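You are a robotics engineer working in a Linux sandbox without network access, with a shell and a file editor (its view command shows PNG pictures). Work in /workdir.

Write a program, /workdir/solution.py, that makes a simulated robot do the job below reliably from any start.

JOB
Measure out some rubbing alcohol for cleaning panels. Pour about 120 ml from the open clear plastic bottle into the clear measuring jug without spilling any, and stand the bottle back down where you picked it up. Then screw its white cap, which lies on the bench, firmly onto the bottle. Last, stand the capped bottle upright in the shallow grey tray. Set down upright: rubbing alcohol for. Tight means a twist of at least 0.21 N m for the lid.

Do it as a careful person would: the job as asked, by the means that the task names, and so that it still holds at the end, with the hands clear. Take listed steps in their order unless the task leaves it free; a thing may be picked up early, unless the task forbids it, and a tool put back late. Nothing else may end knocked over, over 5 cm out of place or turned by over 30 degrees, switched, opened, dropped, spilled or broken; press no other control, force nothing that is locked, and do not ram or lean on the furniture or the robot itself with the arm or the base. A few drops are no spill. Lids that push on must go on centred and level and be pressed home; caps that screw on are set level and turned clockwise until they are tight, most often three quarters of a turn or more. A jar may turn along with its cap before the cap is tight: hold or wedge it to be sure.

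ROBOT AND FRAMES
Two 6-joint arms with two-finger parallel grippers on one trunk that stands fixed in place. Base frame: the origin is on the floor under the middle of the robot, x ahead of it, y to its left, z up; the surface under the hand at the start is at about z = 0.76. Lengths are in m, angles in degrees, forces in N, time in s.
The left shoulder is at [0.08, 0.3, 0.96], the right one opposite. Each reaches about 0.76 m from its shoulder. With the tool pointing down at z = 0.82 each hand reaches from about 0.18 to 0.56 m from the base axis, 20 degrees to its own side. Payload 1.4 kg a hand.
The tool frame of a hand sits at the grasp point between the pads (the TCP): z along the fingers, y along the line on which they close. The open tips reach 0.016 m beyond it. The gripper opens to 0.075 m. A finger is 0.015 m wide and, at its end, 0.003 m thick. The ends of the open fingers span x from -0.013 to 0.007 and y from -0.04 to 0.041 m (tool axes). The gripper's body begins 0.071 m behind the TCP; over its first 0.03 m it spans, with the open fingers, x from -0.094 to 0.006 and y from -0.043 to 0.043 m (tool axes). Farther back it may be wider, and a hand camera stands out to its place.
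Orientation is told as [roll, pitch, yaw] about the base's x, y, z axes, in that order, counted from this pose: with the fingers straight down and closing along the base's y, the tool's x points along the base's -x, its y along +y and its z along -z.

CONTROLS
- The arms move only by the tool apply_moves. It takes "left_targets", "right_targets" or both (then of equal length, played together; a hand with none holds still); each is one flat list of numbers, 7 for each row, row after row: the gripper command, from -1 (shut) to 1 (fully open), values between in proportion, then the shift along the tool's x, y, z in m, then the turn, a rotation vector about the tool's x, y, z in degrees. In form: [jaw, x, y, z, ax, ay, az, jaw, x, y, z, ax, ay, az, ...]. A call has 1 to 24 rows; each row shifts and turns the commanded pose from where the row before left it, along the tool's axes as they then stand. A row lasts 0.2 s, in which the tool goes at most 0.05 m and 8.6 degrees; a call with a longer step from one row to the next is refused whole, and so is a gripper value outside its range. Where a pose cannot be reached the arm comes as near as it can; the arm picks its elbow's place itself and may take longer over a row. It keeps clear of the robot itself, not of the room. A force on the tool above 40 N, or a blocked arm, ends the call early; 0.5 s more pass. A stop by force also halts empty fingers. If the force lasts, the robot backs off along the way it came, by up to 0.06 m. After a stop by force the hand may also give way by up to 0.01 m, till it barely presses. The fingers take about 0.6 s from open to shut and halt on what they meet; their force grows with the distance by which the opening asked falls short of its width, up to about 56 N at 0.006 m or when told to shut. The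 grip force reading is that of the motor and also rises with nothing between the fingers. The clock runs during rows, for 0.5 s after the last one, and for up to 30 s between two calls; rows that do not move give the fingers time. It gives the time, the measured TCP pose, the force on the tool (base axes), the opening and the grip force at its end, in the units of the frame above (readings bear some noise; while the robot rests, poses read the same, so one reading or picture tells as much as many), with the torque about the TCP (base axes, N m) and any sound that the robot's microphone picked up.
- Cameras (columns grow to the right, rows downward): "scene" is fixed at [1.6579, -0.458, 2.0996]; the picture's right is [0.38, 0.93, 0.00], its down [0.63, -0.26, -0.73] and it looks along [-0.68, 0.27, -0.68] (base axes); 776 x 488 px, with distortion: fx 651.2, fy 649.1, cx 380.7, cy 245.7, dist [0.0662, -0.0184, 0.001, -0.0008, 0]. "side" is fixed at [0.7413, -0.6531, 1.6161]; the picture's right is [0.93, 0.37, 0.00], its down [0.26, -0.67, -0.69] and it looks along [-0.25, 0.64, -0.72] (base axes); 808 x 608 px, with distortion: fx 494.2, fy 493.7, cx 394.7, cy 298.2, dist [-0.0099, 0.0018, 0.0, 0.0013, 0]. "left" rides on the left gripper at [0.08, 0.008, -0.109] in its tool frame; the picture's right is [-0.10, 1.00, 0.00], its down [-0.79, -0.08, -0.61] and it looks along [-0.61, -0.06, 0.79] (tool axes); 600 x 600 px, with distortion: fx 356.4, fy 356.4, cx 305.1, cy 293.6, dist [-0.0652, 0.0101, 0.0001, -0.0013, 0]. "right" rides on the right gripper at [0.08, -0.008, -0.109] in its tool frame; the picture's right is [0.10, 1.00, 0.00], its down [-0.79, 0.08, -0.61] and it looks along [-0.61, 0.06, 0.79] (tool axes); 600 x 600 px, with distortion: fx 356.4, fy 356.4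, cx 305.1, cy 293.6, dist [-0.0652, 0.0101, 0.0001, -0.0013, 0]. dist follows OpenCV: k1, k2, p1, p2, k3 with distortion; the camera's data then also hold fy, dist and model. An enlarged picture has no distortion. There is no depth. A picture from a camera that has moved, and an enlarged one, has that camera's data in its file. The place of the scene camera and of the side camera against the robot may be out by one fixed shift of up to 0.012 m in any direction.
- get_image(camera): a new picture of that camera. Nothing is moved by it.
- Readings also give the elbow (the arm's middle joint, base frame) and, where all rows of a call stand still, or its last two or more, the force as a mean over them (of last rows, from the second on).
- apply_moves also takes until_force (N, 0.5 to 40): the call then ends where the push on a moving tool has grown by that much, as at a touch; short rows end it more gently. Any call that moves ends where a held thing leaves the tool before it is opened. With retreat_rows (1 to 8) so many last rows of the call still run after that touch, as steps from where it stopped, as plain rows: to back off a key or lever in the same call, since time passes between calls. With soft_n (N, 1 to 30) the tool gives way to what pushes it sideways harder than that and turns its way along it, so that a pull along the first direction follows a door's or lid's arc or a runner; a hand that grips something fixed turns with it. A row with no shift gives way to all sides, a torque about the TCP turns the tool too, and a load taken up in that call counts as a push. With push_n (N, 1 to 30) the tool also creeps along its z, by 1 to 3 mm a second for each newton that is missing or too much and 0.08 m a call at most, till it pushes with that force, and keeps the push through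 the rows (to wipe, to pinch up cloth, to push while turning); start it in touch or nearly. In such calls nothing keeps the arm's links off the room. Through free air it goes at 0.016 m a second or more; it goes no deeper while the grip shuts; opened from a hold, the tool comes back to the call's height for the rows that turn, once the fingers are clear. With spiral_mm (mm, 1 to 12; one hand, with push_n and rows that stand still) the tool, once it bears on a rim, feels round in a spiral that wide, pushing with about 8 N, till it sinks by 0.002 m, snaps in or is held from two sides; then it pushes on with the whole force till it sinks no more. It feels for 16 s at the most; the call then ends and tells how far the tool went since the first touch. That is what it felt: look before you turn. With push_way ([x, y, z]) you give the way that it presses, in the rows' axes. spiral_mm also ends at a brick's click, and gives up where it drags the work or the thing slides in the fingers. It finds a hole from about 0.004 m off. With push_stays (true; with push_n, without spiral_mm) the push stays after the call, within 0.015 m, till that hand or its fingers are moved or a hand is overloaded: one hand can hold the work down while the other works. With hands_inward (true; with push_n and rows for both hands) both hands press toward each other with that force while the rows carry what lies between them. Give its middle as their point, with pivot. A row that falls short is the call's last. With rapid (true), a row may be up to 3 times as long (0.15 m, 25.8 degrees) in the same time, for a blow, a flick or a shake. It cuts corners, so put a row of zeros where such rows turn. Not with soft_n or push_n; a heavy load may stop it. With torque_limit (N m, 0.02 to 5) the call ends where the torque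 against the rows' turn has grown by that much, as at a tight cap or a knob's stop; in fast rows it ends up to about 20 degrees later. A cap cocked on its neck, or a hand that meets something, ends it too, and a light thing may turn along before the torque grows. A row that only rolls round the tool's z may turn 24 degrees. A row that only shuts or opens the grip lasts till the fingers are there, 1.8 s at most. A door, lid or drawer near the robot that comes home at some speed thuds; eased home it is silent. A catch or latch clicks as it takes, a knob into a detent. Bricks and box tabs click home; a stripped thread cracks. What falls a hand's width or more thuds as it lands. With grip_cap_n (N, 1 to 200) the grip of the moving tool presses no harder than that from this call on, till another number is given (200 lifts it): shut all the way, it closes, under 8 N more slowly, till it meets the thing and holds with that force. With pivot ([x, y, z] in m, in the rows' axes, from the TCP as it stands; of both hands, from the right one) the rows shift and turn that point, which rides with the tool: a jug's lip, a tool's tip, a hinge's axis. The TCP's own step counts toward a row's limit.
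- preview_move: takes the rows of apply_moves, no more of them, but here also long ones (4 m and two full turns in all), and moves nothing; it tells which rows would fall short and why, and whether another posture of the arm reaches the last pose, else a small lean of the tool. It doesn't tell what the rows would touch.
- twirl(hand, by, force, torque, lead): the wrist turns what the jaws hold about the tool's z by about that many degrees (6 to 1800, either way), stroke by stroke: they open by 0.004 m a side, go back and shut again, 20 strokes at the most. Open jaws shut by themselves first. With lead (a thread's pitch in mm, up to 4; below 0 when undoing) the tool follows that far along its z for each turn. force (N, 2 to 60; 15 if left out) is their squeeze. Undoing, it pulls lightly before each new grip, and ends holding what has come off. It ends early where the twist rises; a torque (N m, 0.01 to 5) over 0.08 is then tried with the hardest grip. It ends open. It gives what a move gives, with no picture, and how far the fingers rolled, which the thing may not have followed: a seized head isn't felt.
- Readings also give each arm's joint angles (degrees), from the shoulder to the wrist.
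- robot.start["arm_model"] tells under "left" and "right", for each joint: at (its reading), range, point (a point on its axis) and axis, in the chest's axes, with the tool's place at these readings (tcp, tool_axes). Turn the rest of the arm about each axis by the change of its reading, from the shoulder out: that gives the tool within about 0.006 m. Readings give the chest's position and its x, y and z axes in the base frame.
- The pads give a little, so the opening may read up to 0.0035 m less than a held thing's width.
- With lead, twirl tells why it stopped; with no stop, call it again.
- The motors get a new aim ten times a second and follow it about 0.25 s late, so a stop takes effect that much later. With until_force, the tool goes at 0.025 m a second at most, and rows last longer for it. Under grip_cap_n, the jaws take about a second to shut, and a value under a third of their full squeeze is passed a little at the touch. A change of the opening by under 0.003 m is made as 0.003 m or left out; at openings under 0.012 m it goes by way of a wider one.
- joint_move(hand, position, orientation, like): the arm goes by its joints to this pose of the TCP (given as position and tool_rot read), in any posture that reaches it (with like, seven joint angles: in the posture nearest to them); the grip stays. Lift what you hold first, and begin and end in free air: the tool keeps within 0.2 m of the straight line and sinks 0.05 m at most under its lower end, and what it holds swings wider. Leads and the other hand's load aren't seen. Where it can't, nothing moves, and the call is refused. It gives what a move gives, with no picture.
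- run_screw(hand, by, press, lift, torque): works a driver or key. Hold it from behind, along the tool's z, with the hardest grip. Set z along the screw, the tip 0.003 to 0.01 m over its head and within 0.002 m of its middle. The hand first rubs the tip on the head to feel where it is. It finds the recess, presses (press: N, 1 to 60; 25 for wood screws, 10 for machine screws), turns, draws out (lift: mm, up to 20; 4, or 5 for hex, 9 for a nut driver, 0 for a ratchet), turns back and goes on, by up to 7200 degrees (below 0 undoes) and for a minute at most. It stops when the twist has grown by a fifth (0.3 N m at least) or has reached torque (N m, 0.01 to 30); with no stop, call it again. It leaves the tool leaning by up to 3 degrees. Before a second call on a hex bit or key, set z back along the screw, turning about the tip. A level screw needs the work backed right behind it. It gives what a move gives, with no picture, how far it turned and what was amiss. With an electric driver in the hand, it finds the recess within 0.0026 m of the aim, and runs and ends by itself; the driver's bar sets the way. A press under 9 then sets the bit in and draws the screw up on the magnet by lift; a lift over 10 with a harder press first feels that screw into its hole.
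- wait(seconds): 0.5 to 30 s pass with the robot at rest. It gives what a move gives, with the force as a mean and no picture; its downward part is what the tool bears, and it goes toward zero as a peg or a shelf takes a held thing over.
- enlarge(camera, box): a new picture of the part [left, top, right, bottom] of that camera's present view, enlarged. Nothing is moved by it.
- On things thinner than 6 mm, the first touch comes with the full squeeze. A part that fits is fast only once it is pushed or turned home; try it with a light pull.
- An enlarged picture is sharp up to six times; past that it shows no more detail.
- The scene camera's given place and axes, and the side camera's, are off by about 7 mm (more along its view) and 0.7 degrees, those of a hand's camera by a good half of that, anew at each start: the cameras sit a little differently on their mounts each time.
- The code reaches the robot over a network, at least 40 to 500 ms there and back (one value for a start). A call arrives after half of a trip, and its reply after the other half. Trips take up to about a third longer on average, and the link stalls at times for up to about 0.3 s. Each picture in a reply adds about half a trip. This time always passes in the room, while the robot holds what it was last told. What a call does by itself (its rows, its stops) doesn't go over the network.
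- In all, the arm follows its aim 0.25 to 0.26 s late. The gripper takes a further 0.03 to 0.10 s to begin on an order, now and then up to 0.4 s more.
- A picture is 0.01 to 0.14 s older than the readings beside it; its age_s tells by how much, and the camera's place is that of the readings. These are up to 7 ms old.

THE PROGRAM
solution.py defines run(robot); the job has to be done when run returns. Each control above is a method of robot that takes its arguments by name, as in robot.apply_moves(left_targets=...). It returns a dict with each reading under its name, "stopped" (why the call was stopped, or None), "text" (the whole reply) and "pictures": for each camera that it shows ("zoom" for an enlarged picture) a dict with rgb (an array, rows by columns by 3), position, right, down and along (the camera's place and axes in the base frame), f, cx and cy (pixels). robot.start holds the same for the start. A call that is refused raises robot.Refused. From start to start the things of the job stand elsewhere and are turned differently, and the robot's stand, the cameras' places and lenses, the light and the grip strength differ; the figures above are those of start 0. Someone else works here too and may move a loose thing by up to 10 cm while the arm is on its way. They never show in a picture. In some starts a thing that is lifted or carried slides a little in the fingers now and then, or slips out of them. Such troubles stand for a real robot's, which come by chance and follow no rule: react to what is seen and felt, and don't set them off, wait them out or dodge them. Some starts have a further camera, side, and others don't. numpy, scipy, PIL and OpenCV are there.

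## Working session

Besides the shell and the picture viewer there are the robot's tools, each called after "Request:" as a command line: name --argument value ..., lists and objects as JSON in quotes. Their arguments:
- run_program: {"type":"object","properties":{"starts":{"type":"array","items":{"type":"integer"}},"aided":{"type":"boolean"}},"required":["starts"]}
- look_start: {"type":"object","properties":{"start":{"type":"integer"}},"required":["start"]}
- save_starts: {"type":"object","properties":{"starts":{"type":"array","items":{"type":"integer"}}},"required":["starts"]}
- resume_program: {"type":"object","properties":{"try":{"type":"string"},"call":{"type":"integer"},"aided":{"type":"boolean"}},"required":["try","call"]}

Start 0 reads:
t: 0.0
left_position: [0.3982, 0.2979, 0.8946]
left_tool_rot: [-0.4, -0.2, -0.4]
left_wrist_force: [0.2, 0.6, -0.3]
left_torque: [0.02, 0.0, -0.01]
left_finger_gap: 0.0749
left_finger_force: 0.1
left_joint angles: [0.2, 26.2, 0.0, 91.7, 61.8, 89.6, -0.2]
left_elbow: [0.1971, 0.2989, 1.1969]
right_position: [0.4002, -0.3005, 0.8895]
right_tool_rot: [0.5, -0.5, 0.1]
right_wrist_force: [-0.2, 0.0, 0.1]
right_torque: [-0.02, 0.02, 0.02]
right_finger_gap: 0.0749
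right_finger_force: 0.1
right_joint angles: [-0.3, 26.6, 0.0, 92.2, 60.7, 89.5, -0.3]
right_elbow: [0.1982, -0.3011, 1.196]
chest position: [-0.0001, 0.0, 0.96]
chest axes: [[1.0, 0.0, 0.0], [0.0, 1.0, 0.0], [0.0, 0.0, 1.0]]
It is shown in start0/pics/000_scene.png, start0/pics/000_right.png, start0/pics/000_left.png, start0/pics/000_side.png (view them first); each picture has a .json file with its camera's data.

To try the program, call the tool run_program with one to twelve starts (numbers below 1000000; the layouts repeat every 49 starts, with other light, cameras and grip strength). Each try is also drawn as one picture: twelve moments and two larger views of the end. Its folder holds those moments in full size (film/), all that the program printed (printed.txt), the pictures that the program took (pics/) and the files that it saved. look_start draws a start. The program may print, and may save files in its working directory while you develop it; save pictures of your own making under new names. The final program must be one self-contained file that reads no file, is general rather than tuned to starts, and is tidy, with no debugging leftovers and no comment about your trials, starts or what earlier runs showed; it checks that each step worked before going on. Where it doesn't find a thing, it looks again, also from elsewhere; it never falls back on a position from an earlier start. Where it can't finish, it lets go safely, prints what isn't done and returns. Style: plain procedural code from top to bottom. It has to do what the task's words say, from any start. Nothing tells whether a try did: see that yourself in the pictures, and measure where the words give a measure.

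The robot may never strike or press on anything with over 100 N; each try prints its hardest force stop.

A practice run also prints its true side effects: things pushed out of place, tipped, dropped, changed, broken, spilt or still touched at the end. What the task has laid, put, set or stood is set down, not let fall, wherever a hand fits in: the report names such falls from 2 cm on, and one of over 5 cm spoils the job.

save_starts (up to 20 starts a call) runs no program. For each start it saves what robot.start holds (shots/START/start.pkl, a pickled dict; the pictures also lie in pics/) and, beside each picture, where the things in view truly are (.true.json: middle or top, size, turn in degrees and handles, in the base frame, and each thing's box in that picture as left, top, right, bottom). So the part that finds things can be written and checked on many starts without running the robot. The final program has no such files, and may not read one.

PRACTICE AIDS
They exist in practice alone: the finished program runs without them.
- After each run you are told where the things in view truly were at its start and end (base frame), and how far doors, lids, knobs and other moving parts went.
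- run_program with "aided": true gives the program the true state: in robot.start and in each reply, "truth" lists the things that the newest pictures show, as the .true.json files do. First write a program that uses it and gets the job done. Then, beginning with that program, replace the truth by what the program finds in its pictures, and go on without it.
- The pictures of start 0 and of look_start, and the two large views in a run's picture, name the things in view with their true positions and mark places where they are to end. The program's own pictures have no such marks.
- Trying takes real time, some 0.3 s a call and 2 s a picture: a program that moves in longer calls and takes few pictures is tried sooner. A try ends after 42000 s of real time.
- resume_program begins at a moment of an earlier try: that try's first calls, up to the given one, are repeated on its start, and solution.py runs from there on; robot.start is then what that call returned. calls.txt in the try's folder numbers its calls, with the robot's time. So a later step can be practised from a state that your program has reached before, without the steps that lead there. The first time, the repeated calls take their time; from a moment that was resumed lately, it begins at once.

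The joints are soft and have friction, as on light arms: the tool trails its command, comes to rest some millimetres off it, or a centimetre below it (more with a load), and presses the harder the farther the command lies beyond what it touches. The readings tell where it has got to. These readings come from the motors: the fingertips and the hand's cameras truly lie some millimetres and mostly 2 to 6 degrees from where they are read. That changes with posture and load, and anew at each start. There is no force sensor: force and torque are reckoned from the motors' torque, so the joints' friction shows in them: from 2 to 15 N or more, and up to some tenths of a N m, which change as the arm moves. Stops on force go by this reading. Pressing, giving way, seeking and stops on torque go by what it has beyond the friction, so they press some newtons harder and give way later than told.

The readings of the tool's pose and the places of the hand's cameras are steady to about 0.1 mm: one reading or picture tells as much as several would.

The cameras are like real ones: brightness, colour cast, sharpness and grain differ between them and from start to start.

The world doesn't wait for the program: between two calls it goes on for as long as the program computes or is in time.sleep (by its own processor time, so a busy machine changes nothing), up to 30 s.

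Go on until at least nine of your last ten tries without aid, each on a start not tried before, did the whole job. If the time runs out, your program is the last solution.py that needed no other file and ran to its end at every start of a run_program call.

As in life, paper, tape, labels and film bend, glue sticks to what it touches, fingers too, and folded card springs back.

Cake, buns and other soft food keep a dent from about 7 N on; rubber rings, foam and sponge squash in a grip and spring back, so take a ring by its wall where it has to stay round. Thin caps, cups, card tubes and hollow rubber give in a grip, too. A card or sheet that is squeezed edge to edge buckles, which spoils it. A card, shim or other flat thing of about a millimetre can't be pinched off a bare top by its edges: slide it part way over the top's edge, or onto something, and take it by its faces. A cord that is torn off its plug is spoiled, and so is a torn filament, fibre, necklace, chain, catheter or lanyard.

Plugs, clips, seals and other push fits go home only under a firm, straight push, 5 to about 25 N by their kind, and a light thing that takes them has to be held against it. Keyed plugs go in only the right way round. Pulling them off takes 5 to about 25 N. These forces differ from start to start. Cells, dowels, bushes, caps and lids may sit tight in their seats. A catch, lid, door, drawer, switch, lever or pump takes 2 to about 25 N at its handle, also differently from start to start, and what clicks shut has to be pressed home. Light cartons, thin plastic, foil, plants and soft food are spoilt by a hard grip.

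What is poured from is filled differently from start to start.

```bash
cd /workdir; ls -laR . | head -50; cat start0/pics/*.json; nproc; free -g; python3 -c "import cv2, scipy, numpy, sys; print(cv2.__version__, scipy.__version__, numpy.__version__, sys.version)"
```

```text
.:
total 16
drwxr-xr-x  4 agent agent 4096 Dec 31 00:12 .
drwxr-xr-x 22 root  root  4096 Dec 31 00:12 ..
drwxr-xr-x  2 agent agent 4096 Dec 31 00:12 pics
drwxr-xr-x  3 agent agent 4096 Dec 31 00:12 start0

./pics:
total 8
drwxr-xr-x 2 agent agent 4096 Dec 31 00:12 .
drwxr-xr-x 4 agent agent 4096 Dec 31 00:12 ..

./start0:
total 12
drwxr-xr-x 3 agent agent 4096 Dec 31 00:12 .
drwxr-xr-x 4 agent agent 4096 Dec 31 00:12 ..
drwxr-xr-x 2 agent agent 4096 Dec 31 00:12 pics

./start0/pics:
total 2104
drwxr-xr-x 2 agent agent   4096 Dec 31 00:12 .
drwxr-xr-x 3 agent agent   4096 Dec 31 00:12 ..
-rw-r--r-- 1 agent agent    274 Jan  1  1970 000_left.json
-rw-r--r-- 1 agent agent 452744 Jan  1  1970 000_left.png
-rw-r--r-- 1 agent agent    277 Jan  1  1970 000_right.json
-rw-r--r-- 1 agent agent 405725 Jan  1  1970 000_right.png
-rw-r--r-- 1 agent agent    275 Jan  1  1970 000_scene.json
-rw-r--r-- 1 agent agent 550118 Jan  1  1970 000_scene.png
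-rw-r--r-- 1 agent agent    272 Jan  1  1970 000_side.json
-rw-r--r-- 1 agent agent 709528 Jan  1  1970 000_side.png
{"position": [0.3184, 0.3074, 1.0034], "right": [0.1029, 0.9946, -0.0086], "down": [0.7848, -0.076, 0.615], "along": [0.611, -0.07, -0.7885], "f": 356.4, "cx": 305.1, "cy": 293.6, "fy": 356.4, "dist": [-0.0652, 0.0101, 0.0001, -0.0013, 0], "model": "radial", "age_s": 0.041}{"position": [0.3189, -0.3081, 0.9986], "right": [-0.1004, 0.995, 0.0059], "down": [0.7822, 0.0752, 0.6185], "along": [0.6149, 0.0667, -0.7857], "f": 356.4, "cx": 305.1, "cy": 293.6, "fy": 356.4, "dist": [-0.0652, 0.0101, 0.0001, -0.0013, 0], "model": "radial", "age_s": 0.035}{"position": [1.6579, -0.458, 2.0996], "right": [0.3769, 0.9263, 0.0], "down": [0.6339, -0.2579, -0.7292], "along": [-0.6754, 0.2748, -0.6843], "f": 651.2, "cx": 380.7, "cy": 245.7, "fy": 649.1, "dist": [0.0662, -0.0184, 0.001, -0.0008, 0], "model": "radial", "age_s": 0.105}{"position": [0.7413, -0.6531, 1.6161], "right": [0.9308, 0.3654, 0.0], "down": [0.2642, -0.6729, -0.691], "along": [-0.2525, 0.6432, -0.7229], "f": 494.2, "cx": 394.7, "cy": 298.2, "fy": 493.7, "dist": [-0.0099, 0.0018, 0.0, 0.0013, 0], "model": "radial", "age_s": 0.077}2
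               total        used        free      shared  buff/cache   available
Mem:               3           0           3           0           0           3
Swap:              0           0           0
4.12.0 1.16.1 2.3.5 3.13.15 (main, Aug  5 2026, 12:25:43) [GCC 15.3.0]
```

View /workdir/start0/pics/000_scene.png

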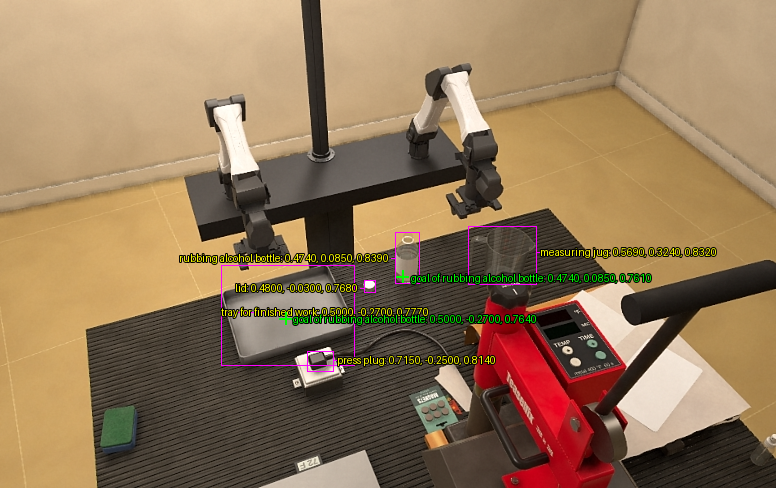

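View /workdir/start0/pics/000_side.png

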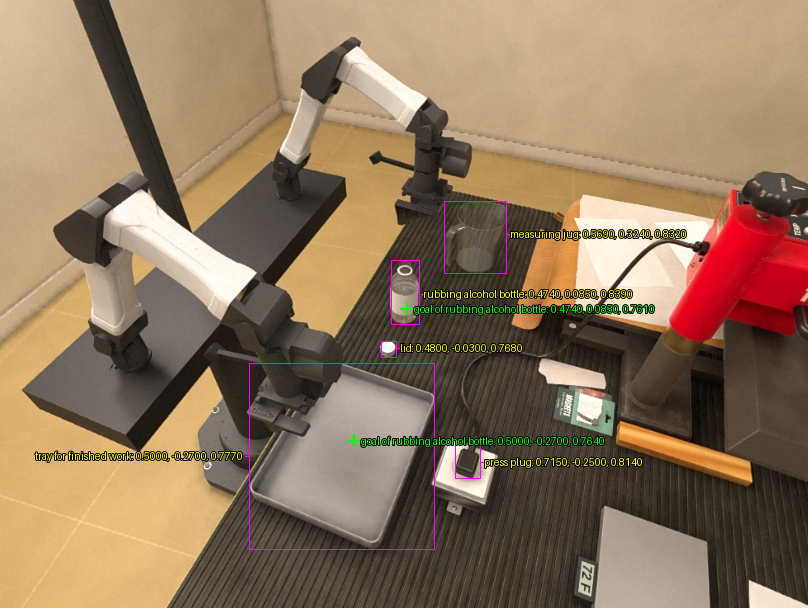

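View /workdir/start0/pics/000_left.png

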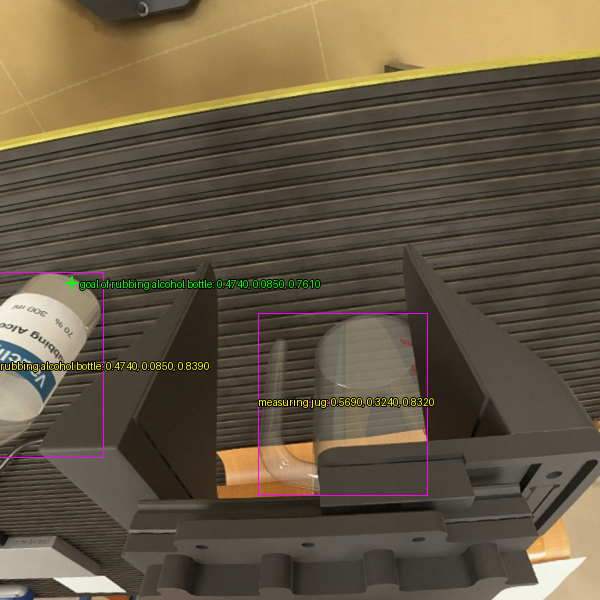

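View /workdir/start0/pics/000_right.png

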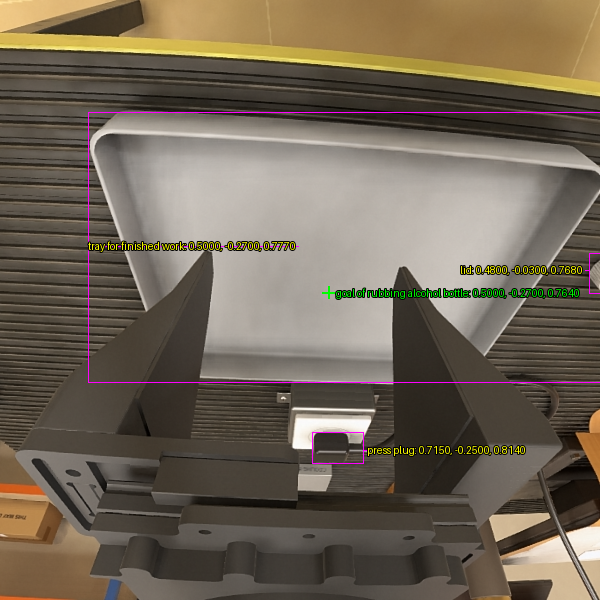

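Request:
save_starts --starts '[0,1,2,3,4,5,6,7,8,9,10,11,12,13,14,15,16,17,18,19]'

```text
shots/0: start.pkl, pics/000_scene.true.json, pics/000_right.true.json, pics/000_left.true.json, pics/000_side.true.json
shots/1: start.pkl, pics/000_scene.true.json, pics/000_right.true.json, pics/000_left.true.json, pics/000_side.true.json
shots/2: start.pkl, pics/000_scene.true.json, pics/000_right.true.json, pics/000_left.true.json, pics/000_side.true.json
shots/3: start.pkl, pics/000_scene.true.json, pics/000_right.true.json, pics/000_left.true.json, pics/000_side.true.json
shots/4: start.pkl, pics/000_scene.true.json, pics/000_right.true.json, pics/000_left.true.json, pics/000_side.true.json
shots/5: start.pkl, pics/000_scene.true.json, pics/000_right.true.json, pics/000_left.true.json, pics/000_side.true.json
shots/6: start.pkl, pics/000_scene.true.json, pics/000_right.true.json, pics/000_left.true.json, pics/000_side.true.json
shots/7: start.pkl, pics/000_scene.true.json, pics/000_right.true.json, pics/000_left.true.json, pics/000_side.true.json
shots/8: start.pkl, pics/000_scene.true.json, pics/000_right.true.json, pics/000_left.true.json, pics/000_side.true.json
shots/9: start.pkl, pics/000_scene.true.json, pics/000_right.true.json, pics/000_left.true.json, pics/000_side.true.json
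shots/10: start.pkl, pics/000_scene.true.json, pics/000_right.true.json, pics/000_left.true.json, pics/000_side.true.json
shots/11: start.pkl, pics/000_scene.true.json, pics/000_right.true.json, pics/000_left.true.json, pics/000_side.true.json
shots/12: start.pkl, pics/000_scene.true.json, pics/000_right.true.json, pics/000_left.true.json, pics/000_side.true.json
shots/13: start.pkl, pics/000_scene.true.json, pics/000_right.true.json, pics/000_left.true.json, pics/000_side.true.json
shots/14: start.pkl, pics/000_scene.true.json, pics/000_right.true.json, pics/000_left.true.json, pics/000_side.true.json
shots/15: start.pkl, pics/000_scene.true.json, pics/000_right.true.json, pics/000_left.true.json, pics/000_side.true.json
shots/16: start.pkl, pics/000_scene.true.json, pics/000_right.true.json, pics/000_left.true.json, pics/000_side.true.json
shots/17: start.pkl, pics/000_scene.true.json, pics/000_right.true.json, pics/000_left.true.json, pics/000_side.true.json
shots/18: start.pkl, pics/000_scene.true.json, pics/000_right.true.json, pics/000_left.true.json, pics/000_side.true.json
shots/19: start.pkl, pics/000_scene.true.json, pics/000_right.true.json, pics/000_left.true.json, pics/000_side.true.json
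```

```bash
cd /workdir; ls shots shots/0 shots/0/pics; cat shots/0/pics/*.true.json
```

```text
shots:
0
1
10
11
12
13
14
15
16
17
18
19
2
3
4
5
6
7
8
9

shots/0:
pics
start.pkl

shots/0/pics:
000_left.json
000_left.png
000_left.true.json
000_right.json
000_right.png
000_right.true.json
000_scene.json
000_scene.png
000_scene.true.json
000_side.json
000_side.png
000_side.true.json
{"time_s": 0.0, "things": [{"name": "rubbing alcohol bottle", "centre": [0.474, 0.085, 0.839], "size": [0.062, 0.062, 0.158], "yaw": -140.0, "tilt": 0, "foot_top_z": [0.76, 0.918], "box": [-18, 272, 103, 457]}, {"name": "measuring jug", "centre": [0.569, 0.324, 0.832], "size": [0.173, 0.12, 0.145], "yaw": -126.0, "tilt": 0, "foot_top_z": [0.76, 0.905], "handles": [[0.522, 0.26, 0.84]], "box": [258, 313, 427, 495]}, {"name": "tray for finished work", "top": [0.5, -0.27, 0.764], "size": [0.284, 0.224], "yaw": -90.0}, {"name": "tray for finished work", "centre": [0.5, -0.27, 0.777], "size": [0.3, 0.24, 0.035], "yaw": -90.0, "tilt": 0, "foot_top_z": [0.76, 0.795]}, {"name": "lid", "centre": [0.48, -0.03, 0.768], "size": [0.032, 0.032, 0.016], "yaw": -90.0, "tilt": 0, "foot_top_z": [0.76, 0.776]}, {"name": "press plug", "centre": [0.715, -0.25, 0.814], "size": [0.034, 0.04, 0.045], "yaw": -180.0, "tilt": 0, "foot_top_z": [0.791, 0.836]}]}{"time_s": 0.0, "things": [{"name": "rubbing alcohol bottle", "centre": [0.474, 0.085, 0.839], "size": [0.062, 0.062, 0.158], "yaw": -140.0, "tilt": 0, "foot_top_z": [0.76, 0.918]}, {"name": "measuring jug", "centre": [0.569, 0.324, 0.832], "size": [0.173, 0.12, 0.145], "yaw": -126.0, "tilt": 0, "foot_top_z": [0.76, 0.905], "handles": [[0.522, 0.26, 0.84]]}, {"name": "tray for finished work", "top": [0.5, -0.27, 0.764], "size": [0.284, 0.224], "yaw": -90.0}, {"name":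 "tray for finished work", "centre": [0.5, -0.27, 0.777], "size": [0.3, 0.24, 0.035], "yaw": -90.0, "tilt": 0, "foot_top_z": [0.76, 0.795], "box": [88, 112, 606, 382]}, {"name": "lid", "centre": [0.48, -0.03, 0.768], "size": [0.032, 0.032, 0.016], "yaw": -90.0, "tilt": 0, "foot_top_z": [0.76, 0.776], "box": [589, 253, 625, 293]}, {"name": "press plug", "centre": [0.715, -0.25, 0.814], "size": [0.034, 0.04, 0.045], "yaw": -180.0, "tilt": 0, "foot_top_z": [0.791, 0.836], "box": [312, 432, 363, 463]}]}{"time_s": 0.0, "things": [{"name": "rubbing alcohol bottle", "centre": [0.474, 0.085, 0.839], "size": [0.062, 0.062, 0.158], "yaw": -140.0, "tilt": 0, "foot_top_z": [0.76, 0.918], "box": [395, 232, 419, 283]}, {"name": "measuring jug", "centre": [0.569, 0.324, 0.832], "size": [0.173, 0.12, 0.145], "yaw": -126.0, "tilt": 0, "foot_top_z": [0.76, 0.905], "handles": [[0.522, 0.26, 0.84]], "box": [468, 226, 536, 284]}, {"name": "tray for finished work", "top": [0.5, -0.27, 0.764], "size": [0.284, 0.224], "yaw": -90.0}, {"name": "tray for finished work", "centre": [0.5, -0.27, 0.777], "size": [0.3, 0.24, 0.035], "yaw": -90.0, "tilt": 0, "foot_top_z": [0.76, 0.795], "box": [221, 265, 354, 365]}, {"name": "lid", "centre": [0.48, -0.03, 0.768], "size": [0.032, 0.032, 0.016], "yaw": -90.0, "tilt": 0, "foot_top_z": [0.76, 0.776], "box": [364, 280, 375, 292]}, {"name": "press plug", "centre": [0.715, -0.25, 0.814], "size": [0.034, 0.04, 0.045], "yaw": -180.0, "tilt": 0, "foot_top_z": [0.791, 0.836], "box": [307, 351, 333, 371]}]}{"time_s": 0.0, "things": [{"name": "rubbing alcohol bottle", "centre": [0.474, 0.085, 0.839], "size": [0.062, 0.062, 0.158], "yaw": -140.0, "tilt": 0, "foot_top_z": [0.76, 0.918], "box": [391, 260, 419, 324]}, {"name": "measuring jug", "centre": [0.569, 0.324, 0.832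], "size": [0.173, 0.12, 0.145], "yaw": -126.0, "tilt": 0, "foot_top_z": [0.76, 0.905], "handles": [[0.522, 0.26, 0.84]], "box": [444, 201, 506, 273]}, {"name": "tray for finished work", "top": [0.5, -0.27, 0.764], "size": [0.284, 0.224], "yaw": -90.0}, {"name": "tray for finished work", "centre": [0.5, -0.27, 0.777], "size": [0.3, 0.24, 0.035], "yaw": -90.0, "tilt": 0, "foot_top_z": [0.76, 0.795], "box": [249, 363, 434, 549]}, {"name": "lid", "centre": [0.48, -0.03, 0.768], "size": [0.032, 0.032, 0.016], "yaw": -90.0, "tilt": 0, "foot_top_z": [0.76, 0.776], "box": [381, 341, 396, 357]}, {"name": "press plug", "centre": [0.715, -0.25, 0.814], "size": [0.034, 0.04, 0.045], "yaw": -180.0, "tilt": 0, "foot_top_z": [0.791, 0.836], "box": [455, 443, 480, 478]}]}
```

Request:
save_starts --starts '[20,21,22,23,24,25,26,27,28,29,30,31,32,33,34,35,36,37,38,39]'

```text
shots/20: start.pkl, pics/000_scene.true.json, pics/000_right.true.json, pics/000_left.true.json, pics/000_side.true.json
shots/21: start.pkl, pics/000_scene.true.json, pics/000_right.true.json, pics/000_left.true.json, pics/000_side.true.json
shots/22: start.pkl, pics/000_scene.true.json, pics/000_right.true.json, pics/000_left.true.json, pics/000_side.true.json
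shots/23: start.pkl, pics/000_scene.true.json, pics/000_right.true.json, pics/000_left.true.json, pics/000_side.true.json
shots/24: start.pkl, pics/000_scene.true.json, pics/000_right.true.json, pics/000_left.true.json, pics/000_side.true.json
shots/25: start.pkl, pics/000_scene.true.json, pics/000_right.true.json, pics/000_left.true.json, pics/000_side.true.json
shots/26: start.pkl, pics/000_scene.true.json, pics/000_right.true.json, pics/000_left.true.json, pics/000_side.true.json
shots/27: start.pkl, pics/000_scene.true.json, pics/000_right.true.json, pics/000_left.true.json, pics/000_side.true.json
shots/28: start.pkl, pics/000_scene.true.json, pics/000_right.true.json, pics/000_left.true.json, pics/000_side.true.json
shots/29: start.pkl, pics/000_scene.true.json, pics/000_right.true.json, pics/000_left.true.json, pics/000_side.true.json
shots/30: start.pkl, pics/000_scene.true.json, pics/000_right.true.json, pics/000_left.true.json, pics/000_side.true.json
shots/31: start.pkl, pics/000_scene.true.json, pics/000_right.true.json, pics/000_left.true.json, pics/000_side.true.json
shots/32: start.pkl, pics/000_scene.true.json, pics/000_right.true.json, pics/000_left.true.json, pics/000_side.true.json
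shots/33: start.pkl, pics/000_scene.true.json, pics/000_right.true.json, pics/000_left.true.json, pics/000_side.true.json
shots/34: start.pkl, pics/000_scene.true.json, pics/000_right.true.json, pics/000_left.true.json, pics/000_side.true.json
shots/35: start.pkl, pics/000_scene.true.json, pics/000_right.true.json, pics/000_left.true.json, pics/000_side.true.json
shots/36: start.pkl, pics/000_scene.true.json, pics/000_right.true.json, pics/000_left.true.json, pics/000_side.true.json
shots/37: start.pkl, pics/000_scene.true.json, pics/000_right.true.json, pics/000_left.true.json, pics/000_side.true.json
shots/38: start.pkl, pics/000_scene.true.json, pics/000_right.true.json, pics/000_left.true.json, pics/000_side.true.json
shots/39: start.pkl, pics/000_scene.true.json, pics/000_right.true.json, pics/000_left.true.json, pics/000_side.true.json
```

Request:
save_starts --starts '[40,41,42,43,44,45,46,47,48,49,50,51,52,53,54,55,56,57,58,59]'

```text
shots/40: start.pkl, pics/000_scene.true.json, pics/000_right.true.json, pics/000_left.true.json, pics/000_side.true.json
shots/41: start.pkl, pics/000_scene.true.json, pics/000_right.true.json, pics/000_left.true.json, pics/000_side.true.json
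shots/42: start.pkl, pics/000_scene.true.json, pics/000_right.true.json, pics/000_left.true.json, pics/000_side.true.json
shots/43: start.pkl, pics/000_scene.true.json, pics/000_right.true.json, pics/000_left.true.json, pics/000_side.true.json
shots/44: start.pkl, pics/000_scene.true.json, pics/000_right.true.json, pics/000_left.true.json, pics/000_side.true.json
shots/45: start.pkl, pics/000_scene.true.json, pics/000_right.true.json, pics/000_left.true.json, pics/000_side.true.json
shots/46: start.pkl, pics/000_scene.true.json, pics/000_right.true.json, pics/000_left.true.json, pics/000_side.true.json
shots/47: start.pkl, pics/000_scene.true.json, pics/000_right.true.json, pics/000_left.true.json, pics/000_side.true.json
shots/48: start.pkl, pics/000_scene.true.json, pics/000_right.true.json, pics/000_left.true.json, pics/000_side.true.json
shots/49: start.pkl, pics/000_scene.true.json, pics/000_right.true.json, pics/000_left.true.json, pics/000_side.true.json
shots/50: start.pkl, pics/000_scene.true.json, pics/000_right.true.json, pics/000_left.true.json, pics/000_side.true.json
shots/51: start.pkl, pics/000_scene.true.json, pics/000_right.true.json, pics/000_left.true.json, pics/000_side.true.json
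shots/52: start.pkl, pics/000_scene.true.json, pics/000_right.true.json, pics/000_left.true.json, pics/000_side.true.json
shots/53: start.pkl, pics/000_scene.true.json, pics/000_right.true.json, pics/000_left.true.json, pics/000_side.true.json
shots/54: start.pkl, pics/000_scene.true.json, pics/000_right.true.json, pics/000_left.true.json, pics/000_side.true.json
shots/55: start.pkl, pics/000_scene.true.json, pics/000_right.true.json, pics/000_left.true.json, pics/000_side.true.json
shots/56: start.pkl, pics/000_scene.true.json, pics/000_right.true.json, pics/000_left.true.json, pics/000_side.true.json
shots/57: start.pkl, pics/000_scene.true.json, pics/000_right.true.json, pics/000_left.true.json, pics/000_side.true.json
shots/58: start.pkl, pics/000_scene.true.json, pics/000_right.true.json, pics/000_left.true.json, pics/000_side.true.json
shots/59: start.pkl, pics/000_scene.true.json, pics/000_right.true.json, pics/000_left.true.json, pics/000_side.true.json
```

```bash
cd /workdir; cat > tools_dump.py <<'E'
import json,pickle,glob,os,numpy as np
for s in sorted(int(d) for d in os.listdir('shots')):
    st=pickle.load(open(f'shots/{s}/start.pkl','rb'))
    t=json.load(open(f'shots/{s}/pics/000_scene.true.json'))['things']
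    o=f"{s:2d} "
    for th in t:
        if 'centre' in th and th['name']!='press plug':
            o+=f"{th['name'][:4]} {th['centre']} {th['size']} {th['yaw']:.0f} |"
    print(o, list(st['pictures']))
st=pickle.load(open('shots/0/start.pkl','rb'))
for k,v in st.items():
    if k!='pictures': print(k,v)
print({k:(v if k!='rgb' else v.shape) for k,v in st['pictures']['left'].items()})
E
python3 tools_dump.py
```

```text
 0 rubb [0.474, 0.085, 0.839] [0.062, 0.062, 0.158] -140 |meas [0.569, 0.324, 0.832] [0.173, 0.12, 0.145] -126 |tray [0.5, -0.27, 0.777] [0.3, 0.24, 0.035] -90 |lid [0.48, -0.03, 0.768] [0.032, 0.032, 0.016] -90 | ['scene', 'right', 'left', 'side']
 1 rubb [0.604, -0.034, 0.839] [0.062, 0.062, 0.158] 32 |meas [0.521, 0.322, 0.832] [0.173, 0.12, 0.145] 162 |tray [0.489, -0.359, 0.777] [0.3, 0.24, 0.035] 6 |lid [0.48, -0.03, 0.768] [0.032, 0.032, 0.016] -90 | ['scene', 'right', 'left', 'side']
 2 rubb [0.53, -0.086, 0.839] [0.062, 0.062, 0.158] -143 |meas [0.466, 0.202, 0.832] [0.173, 0.12, 0.145] -2 |tray [0.453, -0.324, 0.777] [0.3, 0.24, 0.035] 12 |lid [0.43, 0.02, 0.768] [0.032, 0.032, 0.016] -90 | ['scene', 'right', 'left', 'side']
 3 rubb [0.451, 0.023, 0.839] [0.062, 0.062, 0.158] 130 |meas [0.507, 0.259, 0.832] [0.173, 0.12, 0.145] -153 |tray [0.47, -0.301, 0.777] [0.3, 0.24, 0.035] -103 |lid [0.48, -0.08, 0.768] [0.032, 0.032, 0.016] -90 | ['scene', 'right', 'left', 'side']Traceback (most recent call last):
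  File "/workdir/tools_dump.py", line 8, in <module>
    o+=f"{th['name'][:4]} {th['centre']} {th['size']} {th['yaw']:.0f} |"
                                          ~~^^^^^^^^
KeyError: 'size'
```

```bash
cd /workdir; cat shots/4/pics/000_scene.true.json; echo; cat > tools_dump.py <<'E'
import json,pickle,glob,os,numpy as np
for s in sorted(int(d) for d in os.listdir('shots')):
    st=pickle.load(open(f'shots/{s}/start.pkl','rb'))
    t=json.load(open(f'shots/{s}/pics/000_scene.true.json'))['things']
    o=f"{s:2d} "
    for th in t:
        if 'centre' in th and th['name'][:4] in ('rubb','meas','tray','lid'):
            o+=f"{th['name'][:1]} {th['centre'][0]:.3f} {th['centre'][1]:.3f} {th['centre'][2]:.3f} {th.get('yaw',999):4.0f}|"
    sz=set((th['name'][:4],tuple(th.get('size',[]))) for th in t if 'centre' in th)
    if s==0: sz0=sz
    print(o, len(st['pictures']), sz-sz0)
st=pickle.load(open('shots/0/start.pkl','rb'))
for k,v in st.items():
    if k!='pictures': print(k,v)
print({k:(v if k!='rgb' else v.shape) for k,v in st['pictures']['left'].items()})
E
python3 tools_dump.py
```

```text
{"time_s": 0.0, "things": [{"name": "rubbing alcohol bottle", "centre": [0.574, -0.137, 0.839], "size": [0.062, 0.062, 0.158], "yaw": 137.0, "tilt": 0, "foot_top_z": [0.76, 0.918], "box": [422, 226, 448, 275]}, {"name": "measuring jug", "centre": [0.513, 0.181, 0.832], "size": [0.173, 0.12, 0.145], "yaw": 39.0, "tilt": 0, "foot_top_z": [0.76, 0.905], "handles": [[0.576, 0.231, 0.84]], "box": [444, 164, 496, 217]}, {"name": "tray for finished work", "top": [0.459, -0.577, 0.764], "size": [0.284, 0.224], "yaw": -85.0}, {"name": "tray for finished work", "centre": [0.459, -0.577, 0.777], "size": [0.3, 0.24, 0.035], "yaw": -85.0, "tilt": 0, "foot_top_z": [0.76, 0.795], "box": [215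, 286, 373, 433]}, {"name": "lid", "centre": [0.48, 0.02, 0.768], "size": [0.032, 0.032, 0.016], "yaw": -90.0, "tilt": 0, "foot_top_z": [0.76, 0.776], "box": [428, 222, 437, 231]}, {"name": "press plug", "centre": [0.715, -0.2, 0.814], "size": [0.034, 0.04, 0.045], "yaw": -180.0, "tilt": 0, "foot_top_z": [0.791, 0.836], "box": [460, 279, 478, 298]}, {"name": "press cord", "centre": [0.788, 0.084, 0.855], "corners": [[0.981, 0.198, 1.076], [0.922, 0.206, 1.056], [0.656, 0.001, 0.765], [0.715, -0.166, 0.824]], "top_z": 1.076, "box": [475, 167, 658, 282]}]}
 0 r 0.474 0.085 0.839 -140|m 0.569 0.324 0.832 -126|t 0.500 -0.270 0.777  -90|l 0.480 -0.030 0.768  -90| 4 set()
 1 r 0.604 -0.034 0.839   32|m 0.521 0.322 0.832  162|t 0.489 -0.359 0.777    6|l 0.480 -0.030 0.768  -90| 4 set()
 2 r 0.530 -0.086 0.839 -143|m 0.466 0.202 0.832   -2|t 0.453 -0.324 0.777   12|l 0.430 0.020 0.768  -90| 4 set()
 3 r 0.451 0.023 0.839  130|m 0.507 0.259 0.832 -153|t 0.470 -0.301 0.777 -103|l 0.480 -0.080 0.768  -90| 4 set()
 4 r 0.574 -0.137 0.839  137|m 0.513 0.181 0.832   39|t 0.459 -0.577 0.777  -85|l 0.480 0.020 0.768  -90| 4 {('pres', ())}
 5 r 0.534 -0.103 0.839  -53|m 0.461 0.262 0.832  151|t 0.419 -0.339 0.777   98|l 0.430 -0.030 0.768  -90| 4 set()
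 6 r 0.497 -0.152 0.839   45|m 0.459 0.148 0.832 -109|t 0.377 -0.449 0.777 -162|l 0.380 -0.080 0.768  -90| 4 {('long', ()), ('tong', ()), ('shor', ()), ('pres', ()), ('dog ', ()), ('bamb', (0.15, 0.008, 0.014))}
 7 r 0.430 0.156 0.839   79|m 0.511 0.431 0.832    2|t 0.396 -0.273 0.777   84|l 0.430 -0.030 0.768  -90| 4 {('pres', ())}
 8 r 0.574 -0.028 0.839  -64|m 0.523 0.311 0.832    0|l 0.530 0.170 0.768  -90|t 0.623 -0.277 0.777  -92| 4 {('pres', ()), ('spon', ())}
 9 r 0.486 0.154 0.839 -128|m 0.518 0.451 0.832   68|t 0.361 -0.264 0.777  -79|l 0.380 0.020 0.768  -90| 4 {('spon', ()), ('long', ()), ('shor', ()), ('torn', ()), ('pres', ()), ('dog ', ())}
10 r 0.551 -0.114 0.839 -138|m 0.407 0.128 0.832  -87|t 0.443 -0.412 0.777  170|l 0.430 -0.030 0.768  -90| 4 {('pres', ())}
11 r 0.653 -0.089 0.839   46|m 0.583 0.266 0.832  -50|t 0.582 -0.338 0.777  106|l 0.580 -0.080 0.768  -90| 4 set()
12 r 0.532 -0.148 0.839 -179|m 0.458 0.123 0.832 -105|t 0.481 -0.453 0.777   -3|l 0.480 -0.030 0.768  -90| 4 set()
13 r 0.492 -0.114 0.839  -44|m 0.490 0.197 0.832 -114|t 0.497 -0.443 0.777  179|l 0.430 0.020 0.768  -90| 4 {('pres', ())}
14 r 0.502 0.031 0.839   28|m 0.432 0.286 0.832  147|t 0.470 -0.324 0.777  -93|l 0.430 -0.030 0.768  -90| 4 set()
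15 r 0.529 0.070 0.839   25|m 0.495 0.401 0.832 -107|t 0.431 -0.169 0.777   92|l 0.430 0.020 0.768  -90| 4 {('pres', ()), ('spon', ())}
16 r 0.492 0.151 0.839   -9|m 0.503 0.317 0.832 -179|t 0.464 -0.375 0.777   83|l 0.480 -0.080 0.768  -90| 4 set()
17 r 0.537 -0.017 0.839   38|m 0.476 0.232 0.832  102|t 0.419 -0.294 0.777  -72|l 0.430 -0.030 0.768  -90| 4 set()
18 r 0.461 -0.063 0.839   11|m 0.398 0.164 0.832  -68|t 0.415 -0.304 0.777   97|l 0.430 0.020 0.768  -90| 4 {('pres', ())}
19 r 0.468 -0.277 0.839 -148|m 0.393 0.134 0.832   44|t 0.448 -0.526 0.777   97|l 0.380 -0.080 0.768  -90| 4 {('spon', ()), ('long', ()), ('tong', ()), ('shor', ()), ('pres', ()), ('dog ', ()), ('bamb', (0.15, 0.008, 0.014))}
20 r 0.505 -0.194 0.839  109|m 0.453 0.156 0.832 -154|t 0.453 -0.572 0.777   79|l 0.480 -0.030 0.768  -90| 4 set()
21 r 0.553 -0.191 0.839  -75|m 0.511 0.199 0.832 -162|t 0.435 -0.495 0.777    0|l 0.430 -0.080 0.768  -90| 4 {('pres', ())}
22 r 0.452 0.025 0.839  107|m 0.357 0.225 0.832 -176|t 0.416 -0.298 0.777   94|l 0.380 0.020 0.768  -90| 4 {('spon', ()), ('long', ()), ('butc', ()), ('shor', ()), ('torn', ()), ('prin', (0.05, 0.085, 0.001)), ('pres', ()), ('magn', (0.078, 0.111, 0.007)), ('dog ', ())}
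23 r 0.553 -0.007 0.839   42|m 0.428 0.214 0.832  -93|t 0.437 -0.500 0.777  -90|l 0.430 -0.030 0.768  -90| 4 {('pres', ())}
24 r 0.508 -0.077 0.839  -96|m 0.400 0.182 0.832  -28|t 0.394 -0.365 0.777  -57|l 0.380 0.020 0.768  -90| 4 {('spon', ()), ('long', ()), ('torn', ()), ('pres', ()), ('dog ', ())}
25 r 0.510 0.039 0.839  -71|m 0.482 0.399 0.832 -152|t 0.425 -0.295 0.777 -176|l 0.430 -0.080 0.768  -90| 4 {('tong', ()), ('pres', ()), ('bamb', (0.15, 0.008, 0.014))}
26 r 0.535 -0.144 0.839   22|m 0.519 0.141 0.832  134|t 0.459 -0.559 0.777 -103|l 0.480 -0.030 0.768  -90| 4 set()
27 r 0.451 0.111 0.839  -88|m 0.519 0.301 0.832  -21|t 0.458 -0.322 0.777   84|l 0.430 -0.030 0.768  -90| 4 {('pres', ())}
28 r 0.480 0.103 0.839   10|m 0.516 0.397 0.832   74|t 0.475 -0.296 0.777   95|l 0.480 -0.030 0.768  -90| 4 set()
29 r 0.384 -0.106 0.839  -34|m 0.438 0.201 0.832 -104|t 0.463 -0.470 0.777   17|l 0.380 -0.030 0.768  -90| 4 {('pres', ())}
30 r 0.608 -0.119 0.839   73|m 0.605 0.201 0.832   92|t 0.477 -0.364 0.777  -94|l 0.480 -0.080 0.768  -90| 4 set()
31 r 0.549 0.043 0.839  -11|m 0.417 0.449 0.832  156|t 0.445 -0.331 0.777   97|l 0.430 0.020 0.768  -90| 4 {('pres', ())}
32 r 0.419 -0.105 0.839   36|m 0.489 0.177 0.832 -109|t 0.440 -0.545 0.777   93|l 0.430 -0.030 0.768  -90| 4 {('pres', ())}
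33 r 0.518 -0.103 0.839   78|m 0.556 0.295 0.832  108|t 0.488 -0.322 0.777  174|l 0.480 -0.030 0.768  -90| 4 set()
34 r 0.597 -0.066 0.839    1|m 0.506 0.254 0.832  146|t 0.536 -0.375 0.777   -5|l 0.530 0.070 0.768  -90| 4 set()
35 r 0.522 -0.200 0.839   -8|m 0.585 0.019 0.832  -93|t 0.467 -0.442 0.777   91|l 0.480 -0.030 0.768  -90| 4 set()
36 r 0.478 0.027 0.839   55|m 0.450 0.229 0.832  -60|t 0.385 -0.437 0.777  -87|l 0.380 -0.030 0.768  -90| 4 {('pres', ())}
37 r 0.483 -0.008 0.839 -137|m 0.542 0.352 0.832 -106|t 0.429 -0.461 0.777 -178|l 0.430 -0.080 0.768  -90| 4 {('pres', ())}
38 r 0.527 0.012 0.839   91|m 0.474 0.287 0.832 -160|t 0.415 -0.313 0.777  177|l 0.430 -0.080 0.768  -90| 4 {('pres', ())}
39 r 0.524 -0.042 0.839  -73|m 0.471 0.190 0.832  -97|t 0.395 -0.422 0.777   90|l 0.430 0.020 0.768  -90| 4 set()
40 r 0.522 0.037 0.839  -24|m 0.452 0.187 0.832   81|t 0.416 -0.154 0.777  175|l 0.430 0.020 0.768  -90| 4 {('pres', ()), ('spon', ())}
41 r 0.530 -0.160 0.839  -31|m 0.444 0.154 0.832  -28|t 0.501 -0.449 0.777  172|l 0.430 0.020 0.768  -90| 4 {('pres', ())}
42 r 0.517 0.137 0.839 -165|m 0.536 0.358 0.832  174|t 0.435 -0.387 0.777   73|l 0.430 -0.030 0.768  -90| 4 {('pres', ())}
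43 r 0.475 -0.191 0.839   40|m 0.525 0.226 0.832   32|l 0.430 -0.080 0.768  -90|t 0.564 -0.517 0.777   69| 4 {('pres', ())}
44 r 0.498 0.097 0.839  -96|m 0.552 0.304 0.832   80|t 0.475 -0.305 0.777 -117|l 0.480 -0.030 0.768  -90| 4 set()
45 r 0.463 -0.140 0.839    0|m 0.509 0.161 0.832   -1|t 0.433 -0.458 0.777   90|l 0.430 -0.030 0.768  -90| 4 {('pres', ())}
46 r 0.559 0.067 0.839  -90|m 0.423 0.234 0.832  -94|t 0.426 -0.270 0.777  -71|l 0.430 -0.030 0.768  -90| 4 {('pres', ())}
47 r 0.563 -0.138 0.839  130|m 0.499 0.206 0.832   37|t 0.479 -0.378 0.777 -170|l 0.480 -0.030 0.768  -90| 4 set()
48 r 0.432 0.030 0.839    3|m 0.544 0.298 0.832    7|t 0.461 -0.398 0.777 -107|l 0.480 -0.080 0.768  -90| 4 set()
49 r 0.474 0.085 0.839 -140|m 0.569 0.324 0.832 -126|t 0.500 -0.270 0.777  -90|l 0.480 -0.030 0.768  -90| 4 set()
50 r 0.604 -0.034 0.839   32|m 0.521 0.322 0.832  162|t 0.489 -0.359 0.777    6|l 0.480 -0.030 0.768  -90| 4 set()
51 r 0.530 -0.086 0.839 -143|m 0.466 0.202 0.832   -2|t 0.453 -0.324 0.777   12|l 0.430 0.020 0.768  -90| 4 set()
52 r 0.451 0.023 0.839  130|m 0.507 0.259 0.832 -153|t 0.470 -0.301 0.777 -103|l 0.480 -0.080 0.768  -90| 4 set()
53 r 0.574 -0.137 0.839  137|m 0.513 0.181 0.832   39|t 0.459 -0.577 0.777  -85|l 0.480 0.020 0.768  -90| 4 {('pres', ())}
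54 r 0.534 -0.103 0.839  -53|m 0.461 0.262 0.832  151|t 0.419 -0.339 0.777   98|l 0.430 -0.030 0.768  -90| 4 set()
55 r 0.497 -0.152 0.839   45|m 0.459 0.148 0.832 -109|t 0.377 -0.449 0.777 -162|l 0.380 -0.080 0.768  -90| 4 {('long', ()), ('tong', ()), ('shor', ()), ('pres', ()), ('dog ', ()), ('bamb', (0.15, 0.008, 0.014))}
56 r 0.430 0.156 0.839   79|m 0.511 0.431 0.832    2|t 0.396 -0.273 0.777   84|l 0.430 -0.030 0.768  -90| 4 {('pres', ())}
57 r 0.574 -0.028 0.839  -64|m 0.523 0.311 0.832    0|l 0.530 0.170 0.768  -90|t 0.623 -0.277 0.777  -92| 4 {('pres', ()), ('spon', ())}
58 r 0.486 0.154 0.839 -128|m 0.518 0.451 0.832   68|t 0.361 -0.264 0.777  -79|l 0.380 0.020 0.768  -90| 4 {('spon', ()), ('long', ()), ('shor', ()), ('torn', ()), ('pres', ()), ('dog ', ())}
59 r 0.551 -0.114 0.839 -138|m 0.407 0.128 0.832  -87|t 0.443 -0.412 0.777  170|l 0.430 -0.030 0.768  -90| 4 {('pres', ())}
stopped None
text t: 0.0
left_position: [0.3982, 0.2979, 0.8946]
left_tool_rot: [-0.4, -0.2, -0.4]
left_wrist_force: [0.2, 0.6, -0.3]
left_torque: [0.02, 0.0, -0.01]
left_finger_gap: 0.0749
left_finger_force: 0.1
left_joint angles: [0.2, 26.2, 0.0, 91.7, 61.8, 89.6, -0.2]
left_elbow: [0.1971, 0.2989, 1.1969]
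right_position: [0.4002, -0.3005, 0.8895]
right_tool_rot: [0.5, -0.5, 0.1]
right_wrist_force: [-0.2, 0.0, 0.1]
right_torque: [-0.02, 0.02, 0.02]
right_finger_gap: 0.0749
right_finger_force: 0.1
right_joint angles: [-0.3, 26.6, 0.0, 92.2, 60.7, 89.5, -0.3]
right_elbow: [0.1982, -0.3011, 1.196]
chest position: [-0.0001, 0.0, 0.96]
chest axes: [[1.0, 0.0, 0.0], [0.0, 1.0, 0.0], [0.0, 0.0, 1.0]]
t 0.0
left_position [0.3982, 0.2979, 0.8946]
left_tool_rot [-0.4, -0.2, -0.4]
left_wrist_force [0.2, 0.6, -0.3]
left_torque [0.02, 0.0, -0.01]
left_finger_gap 0.0749
left_finger_force 0.1
left_joint angles [0.2, 26.2, 0.0, 91.7, 61.8, 89.6, -0.2]
left_elbow [0.1971, 0.2989, 1.1969]
right_position [0.4002, -0.3005, 0.8895]
right_tool_rot [0.5, -0.5, 0.1]
right_wrist_force [-0.2, 0.0, 0.1]
right_torque [-0.02, 0.02, 0.02]
right_finger_gap 0.0749
right_finger_force 0.1
right_joint angles [-0.3, 26.6, 0.0, 92.2, 60.7, 89.5, -0.3]
right_elbow [0.1982, -0.3011, 1.196]
chest position [-0.0001, 0.0, 0.96]
chest axes [[1.0, 0.0, 0.0], [0.0, 1.0, 0.0], [0.0, 0.0, 1.0]]
arm_model {'left': {'at': [0.21, 26.21, 0.0, 91.7, 61.85, 89.6, -0.19], 'range': [[-148.0, 173.0], [-88.0, 118.0], [0.0, 0.0], [2.0, 175.0], [-88.0, 88.0], [2.0, 178.0], [-118.0, 118.0]], 'point': [[0.06, 0.3, -0.0409], [0.08, 0.2999, 0.0], [0.08, 0.2999, 0.0], [0.1966, 0.2995, 0.2368], [0.4412, 0.2986, 0.1752], [0.481, 0.2985, 0.1013], [0.4417, 0.2984, 0.0659]], 'axis': [[0.0, 0.0, -1.0], [0.0036, 1.0, 0.0], [0.0, 0.0, 0.0], [0.0036, 1.0, 0.0], [0.0036, 1.0, 0.0], [1.0, -0.0036, 0.0041], [-0.0041, 0.0071, 1.0]], 'slides': [False, False, False, False, False, False, False], 'tcp': [0.3982, 0.2978, -0.0653], 'tool_axes': [[-1.0, 0.0068, -0.0042], [0.0069, 1.0, -0.007], [0.0041, -0.0071, -1.0]]}, 'right': {'at': [-0.27, 26.64, 0.0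, 92.18, 60.66, 89.52, -0.34], 'range': [[-148.0, 173.0], [-88.0, 118.0], [0.0, 0.0], [2.0, 175.0], [-88.0, 88.0], [2.0, 178.0], [-118.0, 118.0]], 'point': [[0.06, -0.3, -0.0409], [0.08, -0.3001, 0.0], [0.08, -0.3001, 0.0], [0.1984, -0.3006, 0.236], [0.4419, -0.3018, 0.1704], [0.4821, -0.302, 0.0968], [0.4429, -0.3015, 0.0611]], 'axis': [[0.0, 0.0, 1.0], [0.0047, 1.0, 0.0], [0.0, 0.0, 0.0], [0.0047, 1.0, 0.0], [0.0047, 1.0, 0.0], [-1.0, 0.0047, -0.0091], [0.0092, 0.0084, -0.9999]], 'slides': [False, False, False, False, False, False, False], 'tcp': [0.4001, -0.3004, -0.0702], 'tool_axes': [[-1.0, -0.0012, -0.0092], [-0.0013, 1.0, 0.0084], [0.0092, 0.0084, -0.9999]]}}
{'position': array([0.3184, 0.3074, 1.0034]), 'right': array([ 0.1029,  0.9946, -0.0086]), 'down': array([ 0.7848, -0.076 ,  0.615 ]), 'along': array([ 0.611 , -0.07  , -0.7885]), 'f': 356.4, 'cx': 305.1, 'cy': 293.6, 'fy': 356.4, 'dist': array([-0.0652,  0.0101,  0.0001, -0.0013,  0.    ]), 'model': 'radial', 'age_s': 0.041, 'rgb': (600, 600, 3)}
```

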